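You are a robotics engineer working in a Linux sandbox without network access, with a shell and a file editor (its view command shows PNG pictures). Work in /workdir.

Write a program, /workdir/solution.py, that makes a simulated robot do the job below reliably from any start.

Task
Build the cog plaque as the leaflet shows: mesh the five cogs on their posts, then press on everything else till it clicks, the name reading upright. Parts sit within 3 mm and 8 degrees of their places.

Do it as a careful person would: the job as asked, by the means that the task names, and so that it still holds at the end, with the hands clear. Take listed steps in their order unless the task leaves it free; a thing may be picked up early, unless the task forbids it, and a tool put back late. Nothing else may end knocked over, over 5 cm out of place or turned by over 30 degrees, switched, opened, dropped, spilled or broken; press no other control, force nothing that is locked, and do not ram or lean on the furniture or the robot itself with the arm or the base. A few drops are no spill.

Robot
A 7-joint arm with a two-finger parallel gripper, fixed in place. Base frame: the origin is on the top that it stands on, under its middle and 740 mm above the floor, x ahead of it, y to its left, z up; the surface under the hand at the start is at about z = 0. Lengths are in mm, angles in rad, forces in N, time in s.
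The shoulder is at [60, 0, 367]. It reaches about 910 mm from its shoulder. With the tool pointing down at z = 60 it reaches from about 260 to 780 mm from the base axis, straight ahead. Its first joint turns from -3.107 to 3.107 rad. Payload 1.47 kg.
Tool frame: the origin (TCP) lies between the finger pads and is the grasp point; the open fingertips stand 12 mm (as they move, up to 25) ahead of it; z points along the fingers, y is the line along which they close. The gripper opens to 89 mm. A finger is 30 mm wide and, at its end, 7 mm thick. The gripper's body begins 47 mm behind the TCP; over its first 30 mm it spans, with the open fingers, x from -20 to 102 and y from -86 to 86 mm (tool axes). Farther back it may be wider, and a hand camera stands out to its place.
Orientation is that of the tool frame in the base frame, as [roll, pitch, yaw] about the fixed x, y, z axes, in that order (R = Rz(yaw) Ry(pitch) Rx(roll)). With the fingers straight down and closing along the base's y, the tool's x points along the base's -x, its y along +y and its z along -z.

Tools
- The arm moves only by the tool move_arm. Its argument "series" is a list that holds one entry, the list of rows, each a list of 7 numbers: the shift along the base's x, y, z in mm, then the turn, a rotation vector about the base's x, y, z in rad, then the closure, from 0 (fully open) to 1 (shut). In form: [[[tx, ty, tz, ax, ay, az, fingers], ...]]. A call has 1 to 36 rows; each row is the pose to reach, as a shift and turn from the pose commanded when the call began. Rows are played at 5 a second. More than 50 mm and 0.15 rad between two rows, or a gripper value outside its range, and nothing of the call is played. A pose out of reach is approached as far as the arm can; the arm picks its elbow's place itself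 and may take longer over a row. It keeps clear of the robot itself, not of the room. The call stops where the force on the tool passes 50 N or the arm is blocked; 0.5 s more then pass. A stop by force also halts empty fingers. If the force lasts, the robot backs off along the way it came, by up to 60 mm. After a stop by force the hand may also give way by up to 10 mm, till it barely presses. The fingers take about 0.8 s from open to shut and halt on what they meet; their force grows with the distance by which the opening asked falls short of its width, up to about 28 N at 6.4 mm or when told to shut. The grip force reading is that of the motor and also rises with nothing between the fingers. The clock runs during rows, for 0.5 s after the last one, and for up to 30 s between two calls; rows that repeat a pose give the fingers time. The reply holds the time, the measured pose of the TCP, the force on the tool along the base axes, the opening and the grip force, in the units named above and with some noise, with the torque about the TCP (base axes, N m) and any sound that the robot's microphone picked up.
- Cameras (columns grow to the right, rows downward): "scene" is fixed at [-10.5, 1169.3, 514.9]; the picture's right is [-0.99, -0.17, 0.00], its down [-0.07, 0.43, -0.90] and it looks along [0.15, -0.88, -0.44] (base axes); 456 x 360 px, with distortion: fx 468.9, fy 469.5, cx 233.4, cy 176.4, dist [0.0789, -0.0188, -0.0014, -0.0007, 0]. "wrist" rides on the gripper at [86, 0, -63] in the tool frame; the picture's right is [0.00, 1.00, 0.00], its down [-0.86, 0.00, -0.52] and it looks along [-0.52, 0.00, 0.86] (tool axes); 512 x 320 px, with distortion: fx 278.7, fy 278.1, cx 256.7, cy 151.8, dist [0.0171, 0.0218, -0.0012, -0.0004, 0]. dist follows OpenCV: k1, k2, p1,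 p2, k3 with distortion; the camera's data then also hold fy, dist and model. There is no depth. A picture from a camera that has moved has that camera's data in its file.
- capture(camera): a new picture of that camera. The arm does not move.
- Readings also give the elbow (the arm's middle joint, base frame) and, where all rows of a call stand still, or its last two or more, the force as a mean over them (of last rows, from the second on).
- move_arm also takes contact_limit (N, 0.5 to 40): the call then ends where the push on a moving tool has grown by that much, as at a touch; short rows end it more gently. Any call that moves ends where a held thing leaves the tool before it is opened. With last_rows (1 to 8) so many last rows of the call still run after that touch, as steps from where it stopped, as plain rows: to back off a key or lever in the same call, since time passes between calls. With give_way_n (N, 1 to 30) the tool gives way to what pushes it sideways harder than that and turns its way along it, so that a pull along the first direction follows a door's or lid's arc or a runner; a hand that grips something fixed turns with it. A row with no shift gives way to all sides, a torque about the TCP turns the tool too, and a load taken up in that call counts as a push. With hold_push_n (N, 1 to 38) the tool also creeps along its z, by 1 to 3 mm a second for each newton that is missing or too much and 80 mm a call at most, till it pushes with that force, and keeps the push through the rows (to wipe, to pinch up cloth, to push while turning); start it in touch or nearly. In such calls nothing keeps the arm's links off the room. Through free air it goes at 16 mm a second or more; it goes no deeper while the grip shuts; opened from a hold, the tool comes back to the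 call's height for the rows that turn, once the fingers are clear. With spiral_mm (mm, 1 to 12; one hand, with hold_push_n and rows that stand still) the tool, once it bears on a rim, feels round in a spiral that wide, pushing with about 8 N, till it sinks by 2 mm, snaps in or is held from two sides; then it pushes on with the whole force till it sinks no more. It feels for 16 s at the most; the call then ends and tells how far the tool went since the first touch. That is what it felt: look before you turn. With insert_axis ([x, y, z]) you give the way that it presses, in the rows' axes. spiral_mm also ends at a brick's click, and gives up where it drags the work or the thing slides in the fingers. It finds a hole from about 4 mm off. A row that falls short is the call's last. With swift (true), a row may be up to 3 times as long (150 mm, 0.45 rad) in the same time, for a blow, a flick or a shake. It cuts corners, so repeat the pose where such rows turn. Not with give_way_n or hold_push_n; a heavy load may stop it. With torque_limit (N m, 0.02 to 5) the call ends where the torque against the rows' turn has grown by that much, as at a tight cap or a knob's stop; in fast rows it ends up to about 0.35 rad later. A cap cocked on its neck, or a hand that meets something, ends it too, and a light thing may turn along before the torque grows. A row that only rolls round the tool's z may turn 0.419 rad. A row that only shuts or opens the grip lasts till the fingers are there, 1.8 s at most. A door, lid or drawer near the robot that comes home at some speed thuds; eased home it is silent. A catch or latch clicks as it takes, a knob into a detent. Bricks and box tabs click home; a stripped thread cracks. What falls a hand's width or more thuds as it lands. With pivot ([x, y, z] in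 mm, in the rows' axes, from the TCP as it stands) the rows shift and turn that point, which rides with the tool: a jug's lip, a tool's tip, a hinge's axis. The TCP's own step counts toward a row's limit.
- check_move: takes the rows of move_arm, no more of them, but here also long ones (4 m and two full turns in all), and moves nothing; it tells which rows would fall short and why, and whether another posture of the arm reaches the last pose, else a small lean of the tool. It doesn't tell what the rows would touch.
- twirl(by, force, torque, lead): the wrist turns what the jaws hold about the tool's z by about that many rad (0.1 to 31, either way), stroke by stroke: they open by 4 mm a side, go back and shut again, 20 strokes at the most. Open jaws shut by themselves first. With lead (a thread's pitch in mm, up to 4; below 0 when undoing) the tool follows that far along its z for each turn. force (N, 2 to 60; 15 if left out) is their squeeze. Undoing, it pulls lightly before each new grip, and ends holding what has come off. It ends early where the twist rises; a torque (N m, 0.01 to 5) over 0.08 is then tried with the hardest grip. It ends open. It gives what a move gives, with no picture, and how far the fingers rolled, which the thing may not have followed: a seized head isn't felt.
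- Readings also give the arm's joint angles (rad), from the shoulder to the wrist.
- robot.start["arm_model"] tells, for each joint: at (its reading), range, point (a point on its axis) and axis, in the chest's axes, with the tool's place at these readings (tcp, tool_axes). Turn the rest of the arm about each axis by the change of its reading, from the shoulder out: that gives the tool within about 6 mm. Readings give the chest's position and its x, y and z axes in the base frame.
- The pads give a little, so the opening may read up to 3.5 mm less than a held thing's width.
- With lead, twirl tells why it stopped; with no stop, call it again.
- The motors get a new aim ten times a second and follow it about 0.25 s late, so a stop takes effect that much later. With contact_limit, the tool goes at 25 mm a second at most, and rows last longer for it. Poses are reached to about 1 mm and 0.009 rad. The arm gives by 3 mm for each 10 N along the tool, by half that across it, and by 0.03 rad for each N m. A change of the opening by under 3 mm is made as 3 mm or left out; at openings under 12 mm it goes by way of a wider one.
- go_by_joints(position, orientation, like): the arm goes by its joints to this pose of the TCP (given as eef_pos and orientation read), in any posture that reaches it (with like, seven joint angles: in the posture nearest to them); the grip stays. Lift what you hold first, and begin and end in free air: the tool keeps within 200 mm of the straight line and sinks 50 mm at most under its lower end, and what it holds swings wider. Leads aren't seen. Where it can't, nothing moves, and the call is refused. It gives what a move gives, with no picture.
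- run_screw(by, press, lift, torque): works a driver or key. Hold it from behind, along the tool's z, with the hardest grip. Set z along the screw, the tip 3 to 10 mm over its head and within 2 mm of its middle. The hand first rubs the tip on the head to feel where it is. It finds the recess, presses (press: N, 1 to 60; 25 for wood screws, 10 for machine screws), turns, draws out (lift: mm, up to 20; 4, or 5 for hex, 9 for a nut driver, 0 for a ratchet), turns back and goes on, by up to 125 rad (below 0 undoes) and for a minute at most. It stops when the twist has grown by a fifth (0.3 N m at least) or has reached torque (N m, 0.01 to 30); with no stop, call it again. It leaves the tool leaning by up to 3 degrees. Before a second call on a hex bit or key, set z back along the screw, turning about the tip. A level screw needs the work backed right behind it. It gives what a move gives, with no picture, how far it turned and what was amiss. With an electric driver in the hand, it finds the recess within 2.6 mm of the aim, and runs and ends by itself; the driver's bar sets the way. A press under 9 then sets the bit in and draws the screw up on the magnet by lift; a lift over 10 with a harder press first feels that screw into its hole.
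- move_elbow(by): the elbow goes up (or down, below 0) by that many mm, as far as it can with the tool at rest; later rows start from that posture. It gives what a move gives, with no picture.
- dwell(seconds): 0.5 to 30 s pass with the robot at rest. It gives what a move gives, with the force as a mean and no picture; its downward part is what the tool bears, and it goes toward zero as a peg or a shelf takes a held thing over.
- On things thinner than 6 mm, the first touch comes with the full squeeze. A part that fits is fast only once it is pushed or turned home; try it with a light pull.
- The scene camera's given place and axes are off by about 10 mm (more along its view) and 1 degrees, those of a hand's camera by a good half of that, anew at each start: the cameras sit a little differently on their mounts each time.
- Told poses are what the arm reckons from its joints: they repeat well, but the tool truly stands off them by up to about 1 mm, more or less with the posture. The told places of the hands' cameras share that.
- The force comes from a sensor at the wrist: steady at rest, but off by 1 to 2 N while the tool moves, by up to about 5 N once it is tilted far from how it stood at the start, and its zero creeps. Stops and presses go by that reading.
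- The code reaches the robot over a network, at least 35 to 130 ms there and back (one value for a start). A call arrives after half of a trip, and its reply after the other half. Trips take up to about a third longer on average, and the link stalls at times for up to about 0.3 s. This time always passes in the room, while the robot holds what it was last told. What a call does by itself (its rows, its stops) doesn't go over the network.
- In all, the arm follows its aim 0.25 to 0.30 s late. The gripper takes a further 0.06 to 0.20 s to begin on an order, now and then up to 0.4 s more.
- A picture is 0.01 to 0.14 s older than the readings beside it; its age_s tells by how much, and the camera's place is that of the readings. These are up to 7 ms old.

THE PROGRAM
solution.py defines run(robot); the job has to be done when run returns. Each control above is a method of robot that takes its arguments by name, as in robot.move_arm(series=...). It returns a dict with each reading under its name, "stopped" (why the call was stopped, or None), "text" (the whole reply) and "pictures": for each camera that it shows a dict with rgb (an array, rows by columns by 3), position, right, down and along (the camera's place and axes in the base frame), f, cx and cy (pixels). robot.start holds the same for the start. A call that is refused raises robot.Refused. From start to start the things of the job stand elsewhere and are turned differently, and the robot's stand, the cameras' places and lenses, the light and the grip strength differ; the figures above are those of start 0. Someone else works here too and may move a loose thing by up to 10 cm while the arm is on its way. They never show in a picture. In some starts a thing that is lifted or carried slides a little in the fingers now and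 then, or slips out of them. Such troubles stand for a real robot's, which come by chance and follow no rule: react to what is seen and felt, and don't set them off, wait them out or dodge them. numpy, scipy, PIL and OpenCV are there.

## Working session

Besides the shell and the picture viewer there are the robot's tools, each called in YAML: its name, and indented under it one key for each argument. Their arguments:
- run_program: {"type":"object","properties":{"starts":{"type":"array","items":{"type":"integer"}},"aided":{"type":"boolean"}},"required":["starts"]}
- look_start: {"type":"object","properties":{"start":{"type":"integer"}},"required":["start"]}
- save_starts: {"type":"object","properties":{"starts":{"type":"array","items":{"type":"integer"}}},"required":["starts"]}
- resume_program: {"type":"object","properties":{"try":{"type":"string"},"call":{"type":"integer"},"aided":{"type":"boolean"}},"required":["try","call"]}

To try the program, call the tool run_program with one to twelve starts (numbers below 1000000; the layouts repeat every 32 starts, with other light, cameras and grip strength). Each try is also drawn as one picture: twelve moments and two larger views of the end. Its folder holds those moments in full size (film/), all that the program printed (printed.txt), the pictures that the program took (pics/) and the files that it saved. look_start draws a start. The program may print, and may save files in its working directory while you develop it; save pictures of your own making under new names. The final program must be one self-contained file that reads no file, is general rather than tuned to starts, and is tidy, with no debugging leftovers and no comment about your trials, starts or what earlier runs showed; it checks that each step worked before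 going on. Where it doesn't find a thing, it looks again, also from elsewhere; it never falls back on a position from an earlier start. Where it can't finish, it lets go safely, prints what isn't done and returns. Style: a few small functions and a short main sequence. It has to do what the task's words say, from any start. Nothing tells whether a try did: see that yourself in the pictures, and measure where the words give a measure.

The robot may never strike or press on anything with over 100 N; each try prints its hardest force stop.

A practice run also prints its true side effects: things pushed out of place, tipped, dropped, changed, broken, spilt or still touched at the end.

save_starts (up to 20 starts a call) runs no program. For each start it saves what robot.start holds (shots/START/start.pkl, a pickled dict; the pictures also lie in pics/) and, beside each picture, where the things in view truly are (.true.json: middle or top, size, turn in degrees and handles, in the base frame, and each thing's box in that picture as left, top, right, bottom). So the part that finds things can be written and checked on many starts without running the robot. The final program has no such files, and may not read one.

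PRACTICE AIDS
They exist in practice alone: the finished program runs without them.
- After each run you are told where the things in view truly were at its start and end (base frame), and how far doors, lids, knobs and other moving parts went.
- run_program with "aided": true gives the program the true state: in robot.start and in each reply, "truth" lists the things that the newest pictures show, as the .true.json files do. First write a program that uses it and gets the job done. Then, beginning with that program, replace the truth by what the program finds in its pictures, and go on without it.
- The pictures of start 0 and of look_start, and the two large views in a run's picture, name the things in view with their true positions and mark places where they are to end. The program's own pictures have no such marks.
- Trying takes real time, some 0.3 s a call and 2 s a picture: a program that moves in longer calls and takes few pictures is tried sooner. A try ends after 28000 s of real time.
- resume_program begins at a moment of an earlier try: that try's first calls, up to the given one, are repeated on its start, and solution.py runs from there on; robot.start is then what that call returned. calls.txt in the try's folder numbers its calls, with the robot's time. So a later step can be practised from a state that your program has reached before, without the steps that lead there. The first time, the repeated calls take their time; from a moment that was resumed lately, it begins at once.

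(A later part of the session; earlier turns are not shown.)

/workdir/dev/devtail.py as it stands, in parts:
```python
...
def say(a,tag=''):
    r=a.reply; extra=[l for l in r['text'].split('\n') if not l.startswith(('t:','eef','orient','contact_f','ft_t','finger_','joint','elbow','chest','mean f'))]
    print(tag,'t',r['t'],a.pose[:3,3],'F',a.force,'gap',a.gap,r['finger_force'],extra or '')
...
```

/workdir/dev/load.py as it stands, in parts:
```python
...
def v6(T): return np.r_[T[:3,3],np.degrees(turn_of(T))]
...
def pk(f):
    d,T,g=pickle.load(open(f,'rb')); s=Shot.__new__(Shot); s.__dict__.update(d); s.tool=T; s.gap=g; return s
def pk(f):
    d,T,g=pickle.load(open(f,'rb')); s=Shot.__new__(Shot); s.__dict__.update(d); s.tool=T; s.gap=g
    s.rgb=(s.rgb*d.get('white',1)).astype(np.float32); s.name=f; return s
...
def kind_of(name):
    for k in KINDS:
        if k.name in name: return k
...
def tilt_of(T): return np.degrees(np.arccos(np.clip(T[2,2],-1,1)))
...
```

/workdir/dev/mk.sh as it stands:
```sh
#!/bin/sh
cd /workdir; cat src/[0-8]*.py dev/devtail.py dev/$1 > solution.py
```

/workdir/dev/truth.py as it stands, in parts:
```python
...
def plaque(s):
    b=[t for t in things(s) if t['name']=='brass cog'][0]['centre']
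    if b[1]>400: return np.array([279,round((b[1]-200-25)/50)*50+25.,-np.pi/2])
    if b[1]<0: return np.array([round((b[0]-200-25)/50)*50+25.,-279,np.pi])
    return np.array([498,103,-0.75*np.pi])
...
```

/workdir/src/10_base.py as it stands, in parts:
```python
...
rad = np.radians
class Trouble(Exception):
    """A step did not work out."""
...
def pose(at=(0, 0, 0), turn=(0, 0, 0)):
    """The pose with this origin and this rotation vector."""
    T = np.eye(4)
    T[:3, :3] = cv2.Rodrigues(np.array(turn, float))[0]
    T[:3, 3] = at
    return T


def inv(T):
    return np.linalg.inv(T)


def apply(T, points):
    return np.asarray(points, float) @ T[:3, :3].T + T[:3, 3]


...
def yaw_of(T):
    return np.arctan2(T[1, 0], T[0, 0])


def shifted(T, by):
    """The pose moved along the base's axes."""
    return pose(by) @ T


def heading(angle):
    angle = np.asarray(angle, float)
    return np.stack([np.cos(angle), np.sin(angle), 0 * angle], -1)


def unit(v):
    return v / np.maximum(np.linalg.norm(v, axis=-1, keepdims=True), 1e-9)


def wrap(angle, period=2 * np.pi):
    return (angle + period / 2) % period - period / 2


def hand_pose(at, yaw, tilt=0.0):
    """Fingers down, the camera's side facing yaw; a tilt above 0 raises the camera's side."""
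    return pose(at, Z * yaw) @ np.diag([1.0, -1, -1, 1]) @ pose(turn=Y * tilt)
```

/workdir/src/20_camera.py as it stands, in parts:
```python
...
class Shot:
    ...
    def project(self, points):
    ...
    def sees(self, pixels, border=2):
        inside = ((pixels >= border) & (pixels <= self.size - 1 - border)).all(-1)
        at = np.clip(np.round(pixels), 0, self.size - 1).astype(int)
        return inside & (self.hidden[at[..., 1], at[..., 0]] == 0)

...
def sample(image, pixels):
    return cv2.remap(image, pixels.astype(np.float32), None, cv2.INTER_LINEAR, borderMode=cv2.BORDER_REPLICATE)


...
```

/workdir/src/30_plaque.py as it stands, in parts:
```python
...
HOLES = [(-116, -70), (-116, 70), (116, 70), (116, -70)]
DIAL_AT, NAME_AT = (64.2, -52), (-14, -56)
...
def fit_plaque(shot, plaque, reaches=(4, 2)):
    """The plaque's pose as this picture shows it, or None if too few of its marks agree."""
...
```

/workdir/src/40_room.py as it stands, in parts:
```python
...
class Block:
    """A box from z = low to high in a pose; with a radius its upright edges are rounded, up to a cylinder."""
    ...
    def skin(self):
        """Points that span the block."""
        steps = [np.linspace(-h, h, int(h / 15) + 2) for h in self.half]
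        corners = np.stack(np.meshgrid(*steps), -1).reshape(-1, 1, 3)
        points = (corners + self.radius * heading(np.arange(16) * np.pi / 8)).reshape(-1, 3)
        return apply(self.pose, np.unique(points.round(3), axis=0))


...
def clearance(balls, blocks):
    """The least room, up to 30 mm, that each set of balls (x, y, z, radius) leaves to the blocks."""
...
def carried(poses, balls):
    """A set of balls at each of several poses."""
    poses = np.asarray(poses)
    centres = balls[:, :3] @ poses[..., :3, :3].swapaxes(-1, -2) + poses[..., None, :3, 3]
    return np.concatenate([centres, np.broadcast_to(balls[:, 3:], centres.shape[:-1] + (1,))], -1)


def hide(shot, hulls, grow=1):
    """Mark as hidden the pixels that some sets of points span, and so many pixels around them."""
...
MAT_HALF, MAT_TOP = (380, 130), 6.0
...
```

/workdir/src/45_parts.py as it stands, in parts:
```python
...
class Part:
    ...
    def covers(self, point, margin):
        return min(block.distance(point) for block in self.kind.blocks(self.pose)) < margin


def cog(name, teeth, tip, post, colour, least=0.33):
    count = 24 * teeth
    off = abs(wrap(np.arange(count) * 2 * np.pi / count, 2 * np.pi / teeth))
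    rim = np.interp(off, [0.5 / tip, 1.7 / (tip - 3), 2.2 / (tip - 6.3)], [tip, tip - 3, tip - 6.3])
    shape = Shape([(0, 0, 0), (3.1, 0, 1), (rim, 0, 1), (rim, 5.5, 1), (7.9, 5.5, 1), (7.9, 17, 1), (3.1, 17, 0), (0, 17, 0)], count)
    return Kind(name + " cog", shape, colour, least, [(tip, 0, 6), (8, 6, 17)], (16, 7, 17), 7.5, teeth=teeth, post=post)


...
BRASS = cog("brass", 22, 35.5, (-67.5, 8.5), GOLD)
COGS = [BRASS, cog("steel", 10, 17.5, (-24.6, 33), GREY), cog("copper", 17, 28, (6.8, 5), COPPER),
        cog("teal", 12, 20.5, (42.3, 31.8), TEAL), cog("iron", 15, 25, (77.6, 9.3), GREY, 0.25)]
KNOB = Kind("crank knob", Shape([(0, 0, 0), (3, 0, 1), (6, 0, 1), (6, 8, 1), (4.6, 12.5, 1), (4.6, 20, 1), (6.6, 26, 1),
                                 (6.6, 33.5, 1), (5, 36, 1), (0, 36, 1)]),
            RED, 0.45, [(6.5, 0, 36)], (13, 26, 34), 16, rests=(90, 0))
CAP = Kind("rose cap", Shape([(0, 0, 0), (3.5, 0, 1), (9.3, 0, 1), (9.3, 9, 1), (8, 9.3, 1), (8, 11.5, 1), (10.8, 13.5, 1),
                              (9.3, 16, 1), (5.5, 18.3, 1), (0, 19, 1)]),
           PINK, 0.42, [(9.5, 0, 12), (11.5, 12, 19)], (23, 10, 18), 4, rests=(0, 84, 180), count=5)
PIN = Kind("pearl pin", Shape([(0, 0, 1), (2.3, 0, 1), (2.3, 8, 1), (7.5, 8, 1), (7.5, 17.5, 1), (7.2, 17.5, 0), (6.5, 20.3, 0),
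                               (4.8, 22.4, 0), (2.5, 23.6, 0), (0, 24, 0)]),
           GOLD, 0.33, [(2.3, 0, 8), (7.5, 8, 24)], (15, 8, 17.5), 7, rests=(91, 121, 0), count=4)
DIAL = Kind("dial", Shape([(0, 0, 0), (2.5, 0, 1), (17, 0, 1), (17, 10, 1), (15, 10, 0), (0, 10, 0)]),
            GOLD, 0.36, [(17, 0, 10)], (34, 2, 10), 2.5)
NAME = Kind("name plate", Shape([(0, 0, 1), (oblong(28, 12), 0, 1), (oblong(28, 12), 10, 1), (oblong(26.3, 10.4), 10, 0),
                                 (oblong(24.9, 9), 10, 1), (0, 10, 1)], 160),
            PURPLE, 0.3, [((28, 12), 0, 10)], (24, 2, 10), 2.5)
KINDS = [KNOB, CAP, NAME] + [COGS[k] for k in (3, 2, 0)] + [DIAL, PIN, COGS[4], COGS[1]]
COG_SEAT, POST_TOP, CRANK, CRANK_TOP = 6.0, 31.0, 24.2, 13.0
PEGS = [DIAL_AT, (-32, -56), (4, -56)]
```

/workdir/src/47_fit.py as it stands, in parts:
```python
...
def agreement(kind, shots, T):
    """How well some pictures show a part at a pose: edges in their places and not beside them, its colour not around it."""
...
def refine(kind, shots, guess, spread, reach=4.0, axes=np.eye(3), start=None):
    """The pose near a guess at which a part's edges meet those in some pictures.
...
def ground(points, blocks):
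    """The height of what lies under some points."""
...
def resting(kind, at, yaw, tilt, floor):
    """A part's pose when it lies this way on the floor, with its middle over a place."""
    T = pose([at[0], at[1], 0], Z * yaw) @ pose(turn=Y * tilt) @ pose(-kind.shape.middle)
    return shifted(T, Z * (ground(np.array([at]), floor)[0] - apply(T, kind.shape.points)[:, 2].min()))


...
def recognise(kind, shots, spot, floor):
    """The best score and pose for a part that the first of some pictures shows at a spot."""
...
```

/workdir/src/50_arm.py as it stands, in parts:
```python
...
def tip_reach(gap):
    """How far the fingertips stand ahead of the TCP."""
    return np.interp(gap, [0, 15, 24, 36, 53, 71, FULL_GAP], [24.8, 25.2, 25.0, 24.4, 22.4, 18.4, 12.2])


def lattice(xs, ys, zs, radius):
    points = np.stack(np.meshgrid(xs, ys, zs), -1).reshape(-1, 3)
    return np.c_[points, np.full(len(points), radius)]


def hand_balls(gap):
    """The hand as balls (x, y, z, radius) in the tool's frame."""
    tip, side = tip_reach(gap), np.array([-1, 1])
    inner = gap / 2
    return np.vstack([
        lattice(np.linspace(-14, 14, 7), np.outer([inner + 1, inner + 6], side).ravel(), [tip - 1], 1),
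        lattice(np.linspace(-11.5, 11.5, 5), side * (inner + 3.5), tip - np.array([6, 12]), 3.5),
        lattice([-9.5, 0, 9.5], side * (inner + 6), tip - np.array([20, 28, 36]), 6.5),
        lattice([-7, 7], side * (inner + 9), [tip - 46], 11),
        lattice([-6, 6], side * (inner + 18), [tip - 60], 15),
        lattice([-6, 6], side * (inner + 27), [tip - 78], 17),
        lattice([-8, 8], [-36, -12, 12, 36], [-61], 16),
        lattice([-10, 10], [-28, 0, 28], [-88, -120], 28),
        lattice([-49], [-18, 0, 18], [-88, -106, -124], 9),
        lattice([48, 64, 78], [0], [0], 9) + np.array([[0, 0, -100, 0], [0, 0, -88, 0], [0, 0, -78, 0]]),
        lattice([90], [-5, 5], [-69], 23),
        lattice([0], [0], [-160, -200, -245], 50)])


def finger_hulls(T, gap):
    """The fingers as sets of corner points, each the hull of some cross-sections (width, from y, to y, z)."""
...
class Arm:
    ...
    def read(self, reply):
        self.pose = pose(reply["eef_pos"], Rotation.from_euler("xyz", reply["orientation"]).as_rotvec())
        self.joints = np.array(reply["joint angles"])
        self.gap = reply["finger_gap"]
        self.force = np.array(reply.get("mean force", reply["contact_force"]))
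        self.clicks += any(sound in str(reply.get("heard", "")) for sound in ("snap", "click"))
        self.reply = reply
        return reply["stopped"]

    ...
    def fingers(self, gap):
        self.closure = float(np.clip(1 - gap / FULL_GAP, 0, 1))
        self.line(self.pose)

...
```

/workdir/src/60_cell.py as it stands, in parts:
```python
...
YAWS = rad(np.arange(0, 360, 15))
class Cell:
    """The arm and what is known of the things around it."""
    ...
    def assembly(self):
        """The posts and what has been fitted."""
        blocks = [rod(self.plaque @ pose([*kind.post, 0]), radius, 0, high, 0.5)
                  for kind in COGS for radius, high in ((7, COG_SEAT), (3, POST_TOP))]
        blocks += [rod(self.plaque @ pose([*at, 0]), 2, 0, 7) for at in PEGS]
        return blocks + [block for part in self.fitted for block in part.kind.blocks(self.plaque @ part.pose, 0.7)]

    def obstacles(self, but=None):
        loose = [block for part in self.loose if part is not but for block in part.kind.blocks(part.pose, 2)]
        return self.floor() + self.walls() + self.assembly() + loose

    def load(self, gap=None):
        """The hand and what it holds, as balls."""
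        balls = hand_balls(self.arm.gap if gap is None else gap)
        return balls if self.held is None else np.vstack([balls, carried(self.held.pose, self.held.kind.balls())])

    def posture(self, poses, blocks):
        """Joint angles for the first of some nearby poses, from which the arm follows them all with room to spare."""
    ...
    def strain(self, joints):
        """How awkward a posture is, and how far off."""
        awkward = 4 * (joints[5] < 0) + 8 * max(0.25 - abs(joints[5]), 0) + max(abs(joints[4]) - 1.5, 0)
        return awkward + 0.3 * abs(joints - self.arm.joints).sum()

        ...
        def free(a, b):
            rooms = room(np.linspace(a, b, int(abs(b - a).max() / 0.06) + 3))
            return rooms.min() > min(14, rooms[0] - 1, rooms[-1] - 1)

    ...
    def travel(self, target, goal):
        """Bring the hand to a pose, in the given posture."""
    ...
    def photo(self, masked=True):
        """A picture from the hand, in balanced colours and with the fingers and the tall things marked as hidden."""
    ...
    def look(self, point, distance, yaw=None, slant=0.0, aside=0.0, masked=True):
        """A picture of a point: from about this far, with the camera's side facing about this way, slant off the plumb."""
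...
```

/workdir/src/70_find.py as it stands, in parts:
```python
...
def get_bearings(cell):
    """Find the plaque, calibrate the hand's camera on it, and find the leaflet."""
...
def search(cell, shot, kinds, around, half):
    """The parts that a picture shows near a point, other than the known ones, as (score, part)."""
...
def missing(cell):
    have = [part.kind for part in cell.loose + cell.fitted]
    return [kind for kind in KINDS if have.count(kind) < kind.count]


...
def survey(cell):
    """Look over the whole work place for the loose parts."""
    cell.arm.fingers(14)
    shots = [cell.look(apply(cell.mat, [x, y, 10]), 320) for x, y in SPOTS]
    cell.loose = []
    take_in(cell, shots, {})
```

View /workdir/pics/m.png

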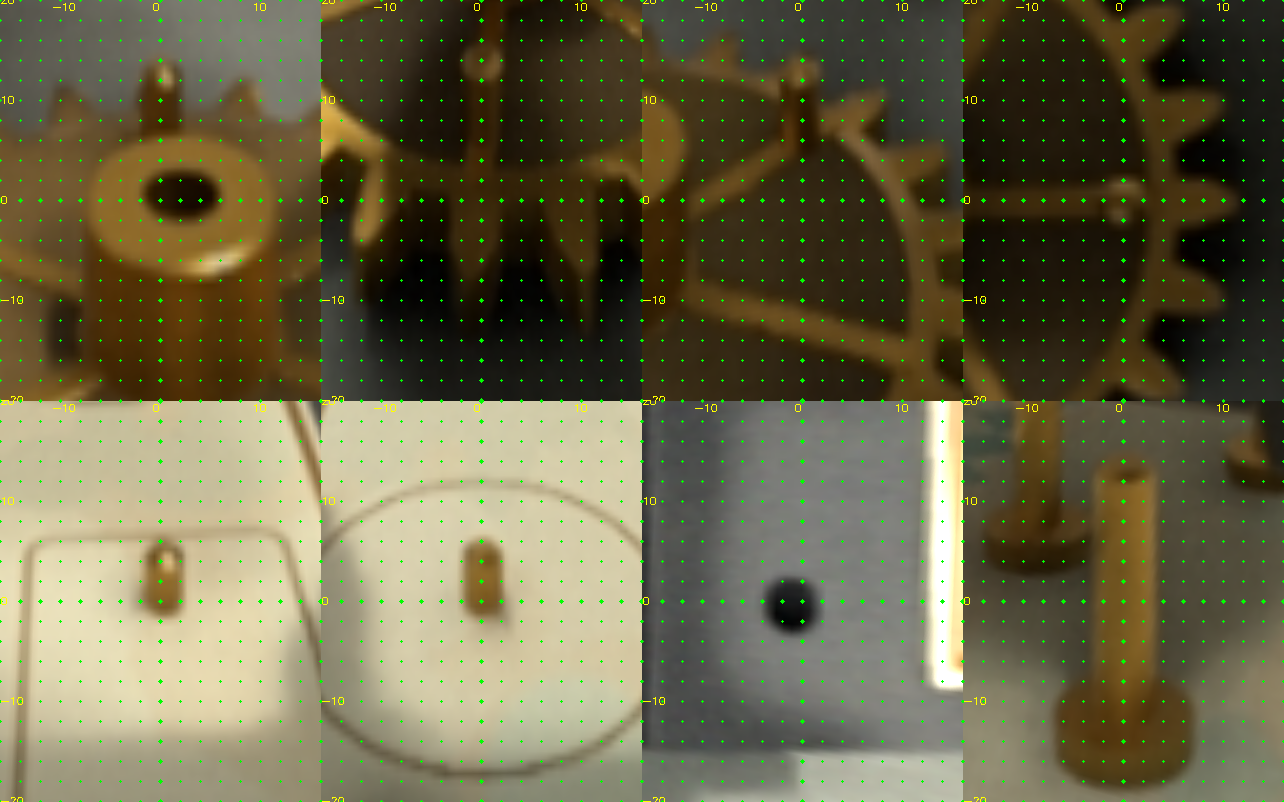

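```bash
cd /workdir; python - <<'E'
s=open('src/45_parts.py').read()
s=s.replace("COG_SEAT, POST_TOP, CRANK, CRANK_TOP = 6.0, 31.0, 24.2, 13.0","COG_SEAT, POST_TOP, CRANK, CRANK_TOP = 5.0, 29.0, 24.0, 13.0")
s=s.replace("(rim, 5.5, 1), (7.9, 5.5, 1)","(rim, 5, 1), (7.9, 5, 1)")
open('src/45_parts.py','w').write(s)
s=open('src/50_arm.py').read()
s=s.replace('''        lattice(np.linspace(-11.5, 11.5, 5), side * (inner + 3.5), tip - np.array([6, 12]), 3.5),
        lattice([-9.5, 0, 9.5], side * (inner + 6), tip - np.array([20, 28, 36]), 6.5),
''','''        lattice(np.linspace(-11.5, 11.5, 5), side * (inner + 3.5), tip - np.array([5, 11]), 3.5),
        lattice(np.linspace(-12.5, 12.5, 6), side * (inner + 12), [tip - 10], 2),
        lattice([-8, 0, 8], side * (inner + 7), tip - np.array([16, 24, 32, 39]), 7),
''')
s=s.replace('''        self.clicks += any(sound in str(reply.get("heard", "")) for sound in ("snap", "click"))''','''        self.clicks += any(line.startswith("heard") and ("snap" in line or "click" in line) for line in reply["text"].split("\\n"))''')
open('src/50_arm.py','w').write(s)
E
grep -rh -i "heard" runs/008_start0/*.txt | head -3
cat > src/72_locate.py <<'E'


def face(shots, T, points):
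    """The brightness that some pictures show at points of a part: one array for each picture, NaN where hidden."""
    pixels = [shot.project(apply(T, points)) for shot in shots]
    return np.array([np.where(shot.sees(at), np.log(sample(shot.rgb, at).mean(2) + 10), np.nan) for shot, at in zip(shots, pixels)])


def rays(angles, radii, height, aside=0.0):
    return heading(angles)[:, None] * radii[:, None] + heading(angles + np.pi / 2)[:, None] * aside + Z * height


def long_hand(shots, T):
    """The turn about the dial's axis that brings its y along the long hand."""
    angles = rad(np.arange(0, 360, 2))
    dark = np.nanmean(face(shots, T, rays(angles, np.arange(6.5, 9.6, 0.5), 10)), axis=(0, 2))
    dark = np.nan_to_num(np.nanmedian(dark) - dark)
    dark = ndimage.gaussian_filter1d(dark - ndimage.median_filter(dark, 21, mode="wrap"), 1.5, mode="wrap")
    return angles[np.argmax(dark)] - np.pi / 2


def underline(shots, T):
    """The turn about the name plate's axis that brings the even, bright bar under the name."""
    lines = np.stack(np.broadcast_arrays(np.linspace(-19, 19, 39), np.array([-7, 7.0])[:, None], 10.0), -1)
    below, above = np.nanmean(np.nanpercentile(face(shots, T, lines), 30, axis=2), axis=0)
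    return np.pi * (above > below)


def crank_peg(shots, T):
    """The turn about the brass cog's axis that brings its x to the peg: on a spoke in line with a tooth, and uneven along it."""
    angles, radii = np.arange(BRASS.teeth) * 2 * np.pi / BRASS.teeth, np.arange(17, 26.6, 0.5)
    spokes = [(angles[:, None] + np.arange(6) * np.pi / 3 + off).ravel() for off in (0, 0.22)]
    on, off = (face(shots, T, rays(turns, np.arange(13, 21.0), 6)) for turns in spokes)
    bright = np.nanmean(abs(np.nanmean(on - off, axis=2)).reshape(len(shots), -1, 6), axis=(0, 2))
    pair = np.argsort(-np.nan_to_num(bright))[0] % 11 + np.array([0, 11])
    along = np.concatenate([face(shots, T, rays(angles[pair], radii, 6, aside)) for aside in (-1.5, 0, 1.5)])
    uneven = np.nanmean(abs(np.diff(along[..., ::2], 2, axis=2)), axis=(0, 2))
    return angles[pair[np.argmax(np.nan_to_num(uneven))]]


def oriented(part, shots):
    """The part with its frame turned to its print or its peg."""
    read = {DIAL: long_hand, NAME: underline, BRASS: crank_peg}.get(part.kind)
    return part if read is None else Part(part.kind, part.pose @ pose(turn=Z * read(shots, part.pose)))


def bedded(part, shots, floor):
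    """A part that lies wholly on one level is at one of its resting tilts; its pose is fitted anew with that."""
    kind, axis = part.kind, part.pose[:3, 2]
    points = apply(part.pose, kind.shape.points[::7])
    levels = ground(part.middle + (points - part.middle) * 1.05, floor)
    tilt = np.arccos(np.clip(axis[2], -1, 1))
    rest = rad(kind.rests)[np.argmin(abs(rad(kind.rests) - tilt))]
    if np.ptp(levels) > 1 or abs(tilt - rest) > rad(8 if kind.teeth else 17) or abs(points[:, 2].min() - levels[0]) > 5:
        return part
    hinge = unit(np.cross(Z, axis))
    T = pose(part.middle, hinge * (rest - tilt)) @ pose(-part.middle) @ part.pose
    T = shifted(T, Z * (levels[0] - apply(T, kind.shape.points)[:, 2].min()))
    return Part(kind, refine(kind, shots, T, [3, 3, 0.1, 0.001, 0.001, 0.2], 1.5))


def examine(cell, part):
    """Look at a loose part from two sides. Returns it as it is now and the pictures, or None if it is not there."""
    kind, arm = part.kind, cell.arm
    cell.loose.remove(part)
    outward = np.arctan2(part.middle[1], part.middle[0] - 60)
    shots = [cell.look(part.middle, 175, outward, rad(12))]
    hide(shots[0], [block.skin() for block in cell.assembly()], 2)
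    found = search(cell, shots[0], [kind], part.middle, 130)
    found = [(score - np.linalg.norm(seen.middle - part.middle) / 150, seen) for score, seen in found
             if not any(other.covers(seen.middle, 4) for other in cell.loose)]
    if not found:
        return None
    spot = max(found, key=lambda both: both[0])[1].middle
    shots.append(cell.look(spot, 160, yaw_of(arm.pose) + np.copysign(1.2, arm.joints[6]), rad(42)))
    score, T = recognise(kind, shots, spot, cell.floor())
    if min(agreement(kind, [shot], T) for shot in shots) < 0.7 * kind.least:
        return None
    T = refine(kind, shots, T, [3, 3, 3, 0.15, 0.15, 0.2], 1.5)
    part = oriented(bedded(Part(kind, T), shots, cell.floor()), shots)
    cell.loose.append(part)
    return part, shots


def locate(cell, kind):
    """A loose part of a kind, freshly measured, and the pictures of it."""
    for _ in range(3):
        for part in sorted((part for part in cell.loose if part.kind is kind), key=lambda part: abs(part.pose[2, 2] - 1)):
            seen = examine(cell, part)
            if seen is not None:
                return seen
        survey(cell)
    raise Trouble(f"no {kind.name} is found")
E
cat > src/75_plan.py <<'E'

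# ---------------------------------------------------------------- planning grips and landings

@dataclass(eq=False)
class Seat:
    """Where a part belongs: its pose on the plaque, the turns it may have there, and how high above it first touches."""
    kind: Kind
    pose: np.ndarray
    turns: np.ndarray
    rise: float
    left: float = 0.0       # how far above its place the hand may leave it


@dataclass(eq=False)
class Grip:
    pose: np.ndarray        # the tool's, in the part's frame
    opening: float
    cost: float
    key: tuple


def pad_places(kind, pitch, direct):
    """Poses of the tool on a part at one pitch, with how well the pads hold it, best first."""
    width, low, high = kind.band
    tip, turn = tip_reach(width), hand_pose(Z * (low + high) / 2, 0, pitch)
    places = np.array([turn @ pose([-across, 0, deep - tip]) for across in (0, -5, 5, -9, 9, -12, 12) for deep in np.arange(0, 13, 0.5)])
    line = carried(inv(places), lattice([0], [0], np.linspace(low, high, 8), 0))
    inside = np.minimum(tip - line[..., 2], 15 - abs(line[..., 0]))
    lowest = carried(places, lattice([-15, 15], [0], [tip], 0))[..., 2].min(1)
    cost = -np.clip(inside, 0, 4).mean(1) + 0.02 * abs(line[..., 0].mean(1)) - 0.02 * inside.mean(1)
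    good = (inside.max(1) > 2.2) & ((lowest >= kind.free) | (not direct and not kind.teeth))
    order = np.argsort(cost)
    return places[order[good[order]]], cost[order[good[order]]]


def grips(cell, part, direct):
    """The ways in which the hand has room to take a part, best first; direct ones leave its foot free."""
    kind, down = part.kind, -part.pose[2, :3]
    tilt = np.arccos(np.clip(part.pose[2, 2], -1, 1))
    turns = np.array([0, np.pi]) if kind is NAME else np.arctan2(down[1], down[0]) + YAWS
    pitches = rad([0, 15, -15, 30, -30, 45, 66, 78, 84]) if direct else np.outer([tilt, -tilt], [1, 1, 1, 1]).ravel() + rad([0, 15, -15, 30] * 2)
    blocks, found = cell.obstacles(but=part), []
    own = kind.blocks(part.pose, 1)[:1] if kind is BRASS else []
    for pitch in pitches:
        places, costs = pad_places(kind, pitch, direct)
        for turn in turns if len(places) else []:
            poses = part.pose @ pose(turn=Z * turn) @ places
            lean, roll = np.arccos(-np.clip(poses[0, 2, 2], -1, 1)), np.arcsin(abs(poses[0, 2, 1]))
            if lean > rad(52) or roll > rad(26):
                continue
            for spare in (12, 6):
                balls = hand_balls(kind.band[0] + spare)
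                room = clearance(carried(poses, balls), blocks + own)
                fits = np.flatnonzero(room > -0.2)
                back = poses[fits[:1]] @ np.array([pose(-Z * k) for k in (8, 20, 40)])[:, None]
                if len(fits) and clearance(carried(back, balls), blocks).min() > 0:
                    sides = clearance(carried(poses[fits[0]] @ pose(-Z * 3), balls), blocks + own)
                    cost = costs[fits[0]] + 1.5 * lean + 2 * roll + 0.1 * (12 - spare) - 0.4 * min(sides, 3)
                    found.append(Grip(pose(turn=Z * turn) @ places[fits[0]], kind.band[0] + spare, cost, (pitch, costs[fits[0]])))
                    break
    return sorted(found, key=lambda grip: grip.cost)


def landing(cell, held, ends, above, blocks):
    """Of some end poses for a held part, the one that the hand and the arm reach best, with the joints above it; or None."""
    tools = np.array(ends) @ inv(held.pose)
    ups = np.array([pose(Z * up) for up in np.linspace(0, above, 5)])[:, None]
    room = clearance(carried(ups @ tools, hand_balls(held.kind.band[0] + 6)), blocks).min(0)
    outward = np.arctan2(tools[:, 1, 3], tools[:, 0, 3] - 60)
    cost = -np.minimum(room, 4) + 0.6 * abs(wrap(np.arctan2(tools[:, 1, 0] + tools[:, 1, 2], tools[:, 0, 0] + tools[:, 0, 2]) - outward))
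    best = []
    for k in np.argsort(cost):
        joints = cell.posture([ups[-1, 0] @ tools[k], tools[k]], blocks) if room[k] > 0 else None
        if joints is not None:
            best.append((cost[k] + cell.strain(joints), ends[k], joints))
            if len(best) > 2:
                break
    return min(best, key=lambda option: option[0])[1:] if best else None


def seat_landing(cell, held, seat, but=None):
    ends = [cell.plaque @ seat.pose @ pose(Z * seat.left, Z * turn) for turn in seat.turns]
    return landing(cell, held, ends, seat.rise - seat.left + HOVER, cell.obstacles(but))


def rest_landing(cell, held, but=None):
    """A free, flat spot at which the part can be set down, upright if it can be done and else lying."""
    kind, blocks = held.kind, cell.obstacles(but)
    spots = apply(cell.mat, [[x, y, MAT_TOP] for x in (-300, -260, -220, -190, 190, 220, 260) for y in range(-80, 81, 40)])
    room = clearance(np.c_[spots + Z * 10, np.full(len(spots), kind.shape.size + 15)][:, None], blocks[2:])
    order = np.argsort(abs(np.hypot(spots[:, 0] - 60, spots[:, 1]) - 470) / 20 - room)
    for tilt in [0] * (kind is not PIN) + [rad(90)] * (max(kind.rests) > 0):
        for spot in [spots[k] for k in order[:4] if room[k] > 0]:
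            if tilt:
                outward, x = np.arctan2(spot[1], spot[0] - 60), inv(held.pose)[:2, 2]
                ends = [resting(kind, spot, outward + turn, tilt, blocks[:2]) @ pose(turn=-Z * np.arctan2(x[1], x[0])) for turn in rad(np.arange(-75, 76, 25))]
            else:
                ends = [pose(spot, Z * turn) for turn in YAWS]
            found = landing(cell, held, [shifted(end, Z * 0.5) for end in ends], 30, blocks)
            if found is not None:
                return found
    return None


def choose_grip(cell, part, seat):
    """A grip with which a part can go straight to its seat, or else to a better resting place; the joints before it; which."""
    blocks = cell.obstacles(but=part)
    for direct in (True, False):
        lands, options = {}, []
        for grip in grips(cell, part, direct):
            T, held = part.pose @ grip.pose, Part(part.kind, inv(grip.pose))
            if options and grip.cost > min(options, key=lambda option: option[0])[0] or len(options) > 5:
                break
            key = grip if direct and len(seat.turns) == 1 else grip.key
            joints = cell.posture([T @ pose(-Z * APPROACH), T, shifted(T, Z * LIFT)], blocks) if lands.get(key, True) else None
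            if joints is None:
                continue
            if key not in lands:
                lands[key] = seat_landing(cell, held, seat, part) if direct else rest_landing(cell, held, part)
            if lands[key]:
                options.append((grip.cost + 0.5 * cell.strain(joints), grip, joints, direct))
        if options:
            return min(options, key=lambda option: option[0])[1:]
    raise Trouble(f"the {part.kind.name} cannot be gripped")


APPROACH, LIFT, HOVER = 35, 35, 14
E
cat > src/80_act.py <<'E'

# ---------------------------------------------------------------- handling

def pick(cell, part, shots, grip, joints):
    """Take a part, after a last look that it still lies there."""
    arm, kind = cell.arm, part.kind
    arm.fingers(grip.opening + 14)
    cell.travel(part.pose @ grip.pose @ pose(-Z * APPROACH), joints)
    shot = cell.photo()
    seen = refine(kind, [shot], part.pose, [2, 2, 0.2, 0.005, 0.005, 0.05], 3)
    if agreement(kind, [shot], seen) < 0.7 * kind.least or np.linalg.norm(seen[:3, 3] - part.pose[:3, 3]) > 3.5:
        raise Trouble(f"the {kind.name} is no longer where it was seen")
    part.pose = seen
    T = seen @ grip.pose
    arm.fingers(grip.opening)
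    arm.line(T @ pose(-Z * 20))
    arm.line(T @ pose(-Z * 5), step=4, contact_limit=4)
    low = clearance(carried(T, hand_balls(grip.opening)[:28]), cell.floor()) < 1.2
    arm.line(T @ pose(Z * 2.5 * low), step=2, contact_limit=3)
    short = -(inv(T) @ arm.pose)[2, 3]
    say(arm, f"down short {short:.1f}")
    if short > 2:
        arm.line(T @ pose(-Z * APPROACH))
        raise Trouble(f"the fingers met something beside the {kind.name}")
    arm.fingers(0)
    cell.loose.remove(part)
    cell.held = Part(kind, squeezed(inv(arm.pose) @ part.pose, kind))
    say(arm, "shut")
    arm.line(shifted(arm.pose, Z * LIFT), step=12)
    if abs(arm.gap - kind.band[0] + 0.5) > 2:
        raise Trouble(f"the {kind.name} is not held well")


def squeezed(T, kind):
    """A part's pose in the tool's frame once the pads have centred it and set it square."""
    middle = apply(T, Z * np.mean(kind.band[1:]))
    turn = np.cross(T[:3, 1] * np.sign(T[1, 1]), Y) if kind is NAME else np.cross(T[:3, 2], unit(T[:3, 2] * [1, 0, 1]))
    return pose(middle * [1, 0, 1], turn) @ pose(-middle) @ T


def check_hold(cell):
    """Measure how the part sits between the fingers. Returns the picture."""
    arm, held = cell.arm, cell.held
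    if abs(arm.gap - held.kind.band[0] + 0.5) > 2:
        raise Trouble(f"the {held.kind.name} has slipped out")
    shot, T = cell.photo(), arm.pose @ held.pose
    axes = np.c_[np.cross(arm.pose[:3, 1], T[:3, 2]), arm.pose[:3, 1], T[:3, 2]]
    seen = refine(held.kind, [shot], T, [1.5, 0.7, 1.5, 0.01, 0.04, 0.06], 3, axes)
    score = agreement(held.kind, [shot], seen)
    print("  in hand", shot.n, f"{score:.2f}", v6(inv(T) @ seen), v6(inv(arm.pose) @ seen))
    if score > 0.6 * held.kind.least:
        held.pose = inv(arm.pose) @ seen
    return shot


def let_go(cell, up):
    arm, held = cell.arm, cell.held
    part = Part(held.kind, arm.pose @ held.pose)
    arm.fingers(held.kind.band[0] + 6)
    cell.held = None
    arm.line(shifted(arm.pose, Z * up), step=12)
    return part


def set_down(cell):
    """Put the held part on a free spot of the mat."""
    arm = cell.arm
    found = rest_landing(cell, cell.held)
    if found is None:
        raise Trouble(f"there is no place to set the {cell.held.kind.name} down")
    end, joints = found
    cell.travel(shifted(end, Z * 30) @ inv(cell.held.pose), joints)
    check_hold(cell)
    arm.line(shifted(end, Z * 8) @ inv(cell.held.pose))
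    arm.line(shifted(end, -Z * 4) @ inv(cell.held.pose), step=2, contact_limit=3)
    cell.loose.append(let_go(cell, 35))


def height_over(cell, seat):
    return (inv(cell.plaque @ seat.pose) @ cell.arm.pose @ cell.held.pose)[2, 3]


def push(cell, force, rows=3, **options):
    arm = cell.arm
    return arm.line(arm.pose, rest=rows - 1, hold_push_n=force, insert_axis=[0, 0, -1], **options)


def insert(cell, seat):
    """Bring the held part over its seat and feel it onto its post or into its hole."""
    arm = cell.arm
    found = seat_landing(cell, cell.held, seat)
    if found is None:
        raise Trouble(f"the {seat.kind.name} cannot be brought to its place as it is held")
    end, joints = found
    mouth = shifted(end, Z * (seat.rise - seat.left))
    cell.travel(shifted(mouth, Z * HOVER) @ inv(cell.held.pose), joints)
    shot = check_hold(cell)
    seen = fit_plaque(shot, cell.plaque)
    print("  plaque", None if seen is None else v6(inv(cell.plaque) @ seen))
    arm.line(shifted(mouth, Z * 3) @ inv(cell.held.pose), step=8)
    say(arm, f"over {height_over(cell, seat):.1f}")
    stopped = push(cell, 5, spiral_mm=5)
    say(arm, f"pushed {height_over(cell, seat):.1f} {stopped} {v6(inv(end) @ arm.pose @ cell.held.pose)}")
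    if seat.kind.teeth or seat.left:
        return
    clicks = arm.clicks
    for force in (12, 20):
        push(cell, force)
        say(arm, f"pushed {height_over(cell, seat):.1f}")
        if arm.clicks > clicks:
            break


def press(cell, seat):
    """Press a part home with the shut fingertips. Returns how far above its place it stays."""
    arm = cell.arm
    top = apply(cell.plaque @ seat.pose, Z * seat.kind.shape.levels[-1])
    stub = Part(seat.kind, pose(Z * tip_reach(0), Y * np.pi))
    found = landing(cell, stub, [pose(top, Z * turn) for turn in YAWS], 25, cell.obstacles())
    end, joints = found
    arm.fingers(0)
    T = end @ inv(stub.pose)
    cell.travel(shifted(T, Z * 25), joints)
    arm.line(shifted(T, -Z * 3), step=4, contact_limit=3)
    say(arm, f"touch {arm.pose[2, 3] - T[2, 3]:.1f}")
    clicks = arm.clicks
    for force in (8, 14, 22, 32):
        push(cell, force)
        say(arm, f"press {arm.pose[2, 3] - T[2, 3]:.1f}")
        if arm.clicks > clicks:
            break
    arm.line(shifted(T, Z * 30))
E
cat > dev/e7.py <<'E'
def seats(cell):
    round_=rad(np.arange(0,360,10)); one=np.zeros(1)
    for k in COGS:
        if k is BRASS: yield Seat(k,pose([*k.post,COG_SEAT]),one,POST_TOP-COG_SEAT)
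        else:
            a=cell.fitted[-1]; d=np.subtract(k.post,a.kind.post); th=np.arctan2(d[1],d[0])
            b=th+np.pi-(np.pi-a.kind.teeth*(th-yaw_of(a.pose)))/k.teeth
            yield Seat(k,pose([*k.post,COG_SEAT],Z*b),np.arange(k.teeth)*2*np.pi/k.teeth,POST_TOP-COG_SEAT)
    yield Seat(KNOB,cell.fitted[0].pose@pose([CRANK,0,6]),round_,7,1)
    yield Seat(CAP,pose([*BRASS.post,22]),round_,7)
    for h in HOLES[:2]: yield Seat(PIN,pose([*h,-8]),round_,8,4)
    yield Seat(DIAL,pose([*DIAL_AT,0]),one,6)
    yield Seat(NAME,pose([*NAME_AT,0]),one,6)
def run(robot):
    import time,traceback
    cell=Cell(robot); arm=cell.arm
    get_bearings(cell); print('bearings',arm.reply['t'],v6(arm.mount),v6(cell.plaque))
    survey(cell); print('survey',arm.reply['t'],[k.name for k in missing(cell)])
    for seat in seats(cell):
        try:
            print('==',seat.kind.name,arm.reply['t'])
            for k in range(2):
                arm.fingers(40)
                part,shots=locate(cell,seat.kind); t=time.time()
                grip,joints,direct=choose_grip(cell,part,seat)
                print('  at',part.middle,part.pose[:3,2],np.degrees(yaw_of(part.pose)),shots[0].n,'grip',np.degrees(grip.key[0]),inv(grip.pose)[:3,3],grip.opening,direct,round(time.time()-t,1))
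                pick(cell,part,shots,grip,joints)
                if direct: break
                set_down(cell)
            insert(cell,seat)
            part=let_go(cell,35)
            if not seat.kind.teeth: press(cell,seat)
            arm.fingers(50)
            shot=cell.look(part.middle,150,None,rad(20))
            G=cell.plaque@seat.pose@pose(turn=Z*yaw_of(inv(cell.plaque@seat.pose)@part.pose))
            T=refine(seat.kind,[shot],G,[1,1,1,.02,.02,.1],2)
            print('  after',shot.n,round(agreement(seat.kind,[shot],T),2),v6(inv(cell.plaque@seat.pose)@T))
            cell.fitted.append(Part(seat.kind,seat.pose@pose(turn=Z*yaw_of(inv(cell.plaque@seat.pose)@T))))
        except Trouble as e:
            print('TROUBLE',e); arm.fingers(40); cell.held=None
            if seat.kind.teeth: cell.fitted.append(Part(seat.kind,seat.pose))
E
sh dev/mk.sh e7.py; cat > dev/b9.py <<'E'
exec(open('/workdir/dev/load.py').read())
import warnings
# orientation readers
for run in ('009_start19','009_start13'):
    mount,P=pickle.load(open(f'runs/{run}/cal.pk','rb'))
    floor=[Block(pose(),(2000,2000),-100,0),Block(shifted(P,-Z*20),MAT_HALF,-10,6)]
    for t,ns in pickle.load(open(f'runs/{run}/log.pk','rb')):
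        if not ns: continue
        k=kind_of(t['name']); S=[pk(f'runs/{run}/p{n:03d}.pk',mount) for n in ns]
        for s in S: s.hidden[:]=0; hide(s,finger_hulls(s.tool,s.gap))
        sc,T=recognise(k,S,np.array(t['centre'])+[1,-1,1],floor)
        T=refine(k,S,T,[3,3,3,.15,.15,.2],1.5); p=oriented(bedded(Part(k,T),S,floor),S)
        print(t['name'],t['tilt'],round(tilt_of(T),1),round(tilt_of(p.pose),1),p.middle-t['centre'],round(sc,2),t['yaw'],round(np.degrees(yaw_of(p.pose)),1))
E
python dev/b9.py
```

```text
  press t 144.0 [310.3 233.3  72.1] F [-5.   1.5  7.3] gap 22.9 27.9 ['heard: snap']
iron cog 10 9.2 9.2 [-0.09 -1.12  1.37] 0.48 -21.0 26.4
steel cog 0 1.7 1.7 [ 0.03 -1.64 -0.5 ] 0.48 -89.0 19.0
copper cog 11 10.7 10.7 [ 1.02 -1.36  2.09] 0.54 126.0 -0.8
pink rose cap 0 7.4 0.0 [ 0.71 -1.54  0.23] 0.62 -90.0 -8.5
pink rose cap 84 86.4 84.0 [ 0.79 -2.14  0.26] 0.67 -73.0 175.7
brass cog 0 0.7 0.0 [ 0.08 -1.57 -0.72] 0.64 -90.0 -90.1
teal cog 0 2.2 0.0 [ 0.28 -1.68 -0.73] 0.47 -21.0 9.0
name plate 21 21.7 21.7 [-0.02 -1.12 -2.34] 0.66 81.0 80.5
clock dial 0 4.6 0.0 [ 0.65 -1.54 -0.29] 0.54 89.0 88.3
pearl pin 91 89.5 91.0 [ 0.21 -1.64 -0.71] 0.47 -33.0 -16.9
pearl pin 91 94.4 94.4 [ 0.71 -1.16 -5.93] 0.35 164.0 -115.2
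crank knob 89 91.6 91.6 [ 0.63 -1.   -0.14] 0.7 -95.0 106.8
steel cog 0 0.7 0.7 [1.87 0.12 1.64] 0.46 -135.0 9.1
copper cog 11 10.3 10.3 [ 0.96  0.54 -0.13] 0.44 -35.0 7.6
iron cog 0 2.3 0.0 [ 0.94  0.9  -0.89] 0.34 -44.0 27.6
brass cog 0 1.2 0.0 [ 0.72 -0.05 -0.93] 0.47 -135.0 -135.3
teal cog 0 2.1 0.0 [ 0.41  0.07 -0.88] 0.46 -66.0 -6.2
pink rose cap 0 9.6 0.0 [ 0.74 -0.45  0.49] 0.64 -47.0 3.3
pink rose cap 0 4.2 4.2 [ 1.5  -0.56  0.58] 0.6 72.0 -13.0
clock dial 0 4.0 0.0 [ 0.61 -0.6  -0.4 ] 0.54 112.0 108.3
name plate 0 1.1 0.0 [ 0.58  0.37 -0.42] 0.73 -135.0 -135.1
pearl pin 91 92.1 91.0 [0.28 0.35 0.18] 0.48 66.0 51.2
pearl pin 121 124.2 121.0 [0.38 0.52 0.79] 0.47 41.0 -54.6
crank knob 89 88.5 90.0 [1.13 0.16 0.18] 0.96 -134.0 48.0
pink rose cap 21 9.0 9.0 [ 0.48 -0.47  0.72] 0.5 77.0 -4.2
```

run_program:
  starts: [0]

```text
start 0: the program ran to its end; ended at 773 s after 444 calls; force stops 0; side effects: none; picture: runs/011_start0/film.png
truly, at the start (base frame, mm): brass cog middle [349.0, 475.0, 15.0], turned -90.0 degrees; steel cog middle [274.0, 560.0, 15.0], turned -67.0 degrees; copper cog middle [334.0, 631.0, 15.0], turned 71.0 degrees; teal cog middle [257.0, 465.0, 15.0], turned -21.0 degrees; iron cog middle [232.0, 640.0, 15.0], turned 32.0 degrees; pink rose cap middle [165.0, 297.0, 15.0], turned -69.0 degrees; pink rose cap middle [404.0, 184.0, 15.0], turned 96.0 degrees; pink rose cap middle [120.0, 519.0, 9.0], turned -38.0 degrees; pink rose cap middle [430.0, 35.0, 10.0], turned -68.0 degrees; pink rose cap middle [85.0, 394.0, 9.0], turned 113.0 degrees; pearl pin middle [236.0, -136.0, 7.0], turned 9.0 degrees; pearl pin middle [288.0, 27.0, 13.0], turned -113.0 degrees; pearl pin middle [446.0, -165.0, 8.0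], turned 96.0 degrees; pearl pin middle [404.0, -123.0, 7.0], turned -142.0 degrees; crank knob middle [342.0, 28.0, 12.0], turned -56.0 degrees; clock dial middle [315.0, 114.0, 11.0], turned 0.0 degrees
truly, at the end (base frame, mm): brass cog middle [279.0, 350.0, 33.0], turned -104.0 degrees; steel cog middle [295.0, 304.0, 33.0], turned -128.0 degrees; copper cog middle [264.0, 278.0, 33.0], turned 0.0 degrees; teal cog middle [283.0, 239.0, 33.0], turned -48.0 degrees; iron cog middle [255.0, 208.0, 33.0], turned -60.0 degrees; pink rose cap middle [163.0, 298.0, 15.0], turned -68.0 degrees; pink rose cap middle [279.0, 350.0, 51.0], turned -64.0 degrees; pink rose cap middle [120.0, 519.0, 9.0], turned -38.0 degrees; pink rose cap middle [430.0, 35.0, 10.0], turned -68.0 degrees; pink rose cap middle [85.0, 394.0, 9.0], turned 113.0 degrees; pearl pin middle [176.0, 373.0, 14.0], turned 99.0 degrees; pearl pin middle [198.0, 466.0, 14.0], turned -174.0 degrees; crank knob middle [275.0, 303.0, 36.0], turned 178.0 degrees; clock dial middle [220.0, 219.0, 31.0], turned -93.0 degrees; name plate middle [219.0, 288.0, 25.0], turned -90.0 degrees; slate plaque middle [259.0, 285.0, 27.0], turned -100.0 degrees
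 None [-4.37  2.88  8.83  0.19  0.11 -0.7 ] t 682.8 [229.6 215.8  56.1] F [-1.23 -0.15  5.35] gap 33.5 27.5 ['the tool went since the first touch: [1.9, 4.6, -0.1]']
pushed 8.5 t 684.0 [229.6 215.8  55.8] F [-5.35  0.95 11.05] gap 33.5 28.0 
pushed 8.1 t 685.3 [229.5 216.   55.4] F [-6.67 -0.18 18.34] gap 33.5 27.8 
touch 11.3 t 694.2 [227.9 211.5  65.5] F [-0.3  0.4  0. ] gap 0.0 19.6 ["stopped in row 6: the force on the tool changed by as much as was asked; the commanded pose now lies on the row's line, as far along as the tool got"]
press 9.3 t 695.5 [229.9 211.6  63.5] F [ 0.7  -1.6   6.26] gap 0.0 21.6 
press 8.4 t 696.8 [230.9 212.2  62.6] F [ 1.85 -3.56 12.46] gap 0.0 22.0 
press 8.0 t 698.1 [230.9 212.7  62.2] F [ 0.58 -4.57 20.46] gap 0.0 22.4 
press 7.8 t 699.4 [230.9 213.3  62. ] F [-0.98 -6.4  30.34] gap 0.0 21.5 
  after 90 0.13 [ 1.01  0.9   0.31 -0.16  0.02 -0.85]
== name plate 705.4
  at [219.96  75.33  10.48] [-0.  0.  1.] -89.99061586878068 91 grip -14.999999999999998 [13.55  0.   28.3 ] 36 True 0.3
down short 1.0 t 733.1 [220.3  69.8  37.2] F [-0.6 -0.1 -0.1] gap 36.3 0.0 
shut t 734.6 [220.2  69.7  37.1] F [-0.53 -0.12 -0.19] gap 23.9 27.6 
  in hand 94 0.79 [ 0.48  0.8   0.05 -0.26 -0.23 -0.63] [  13.03    0.8    29.23    0.85 -165.06   -0.49]
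  plaque None
over 9.4 t 741.8 [223.4 283.7  60.4] F [-0.1 -0.1  0.3] gap 23.9 28.2 
pushed 0.7 stopped in row 3: it sank and bears again, or is held from two sides; the commanded pose is now the measured one [ 3.23 -6.05  0.71  1.49  1.13 -0.4 ] t 752.8 [216.1 280.1  51.6] F [-0.89  0.36  4.6 ] gap 23.9 27.9 ['the tool went since the first touch: [-7.3, -3.8, -7.8]', 'stopped in row 3: it sank and bears again, or is held from two sides; the commanded pose is now the measured one']
pushed 0.2 t 754.1 [216.2 280.5  51.1] F [-1.31 -2.33 10.25] gap 23.9 27.6 
pushed -0.0 t 755.4 [216.3 280.6  50.9] F [-2.33 -4.51 18.96] gap 23.9 28.1 
touch -0.2 t 763.9 [223.7 289.1  54. ] F [0.  0.3 0.8] gap 0.0 22.6 ["stopped in row 8: the force on the tool changed by as much as was asked; the commanded pose now lies on the row's line, as far along as the tool got"]
press -0.4 t 765.2 [223.7 289.1  53.8] F [-1.18 -2.02  8.34] gap 0.0 22.2 
press -0.5 t 766.5 [223.8 289.3  53.7] F [-1.94 -3.42 13.47] gap 0.0 22.0 
press -0.8 t 767.9 [224.1 289.6  53.4] F [-3.23 -5.66 21.66] gap 0.0 21.9 
press -1.0 t 769.2 [224.3 289.9  53.2] F [-3.8  -7.02 31.04] gap 0.0 21.9 
  after 95 0.54 [ 1.38 -1.3  -1.2  -0.96 -1.29  0.79]
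```

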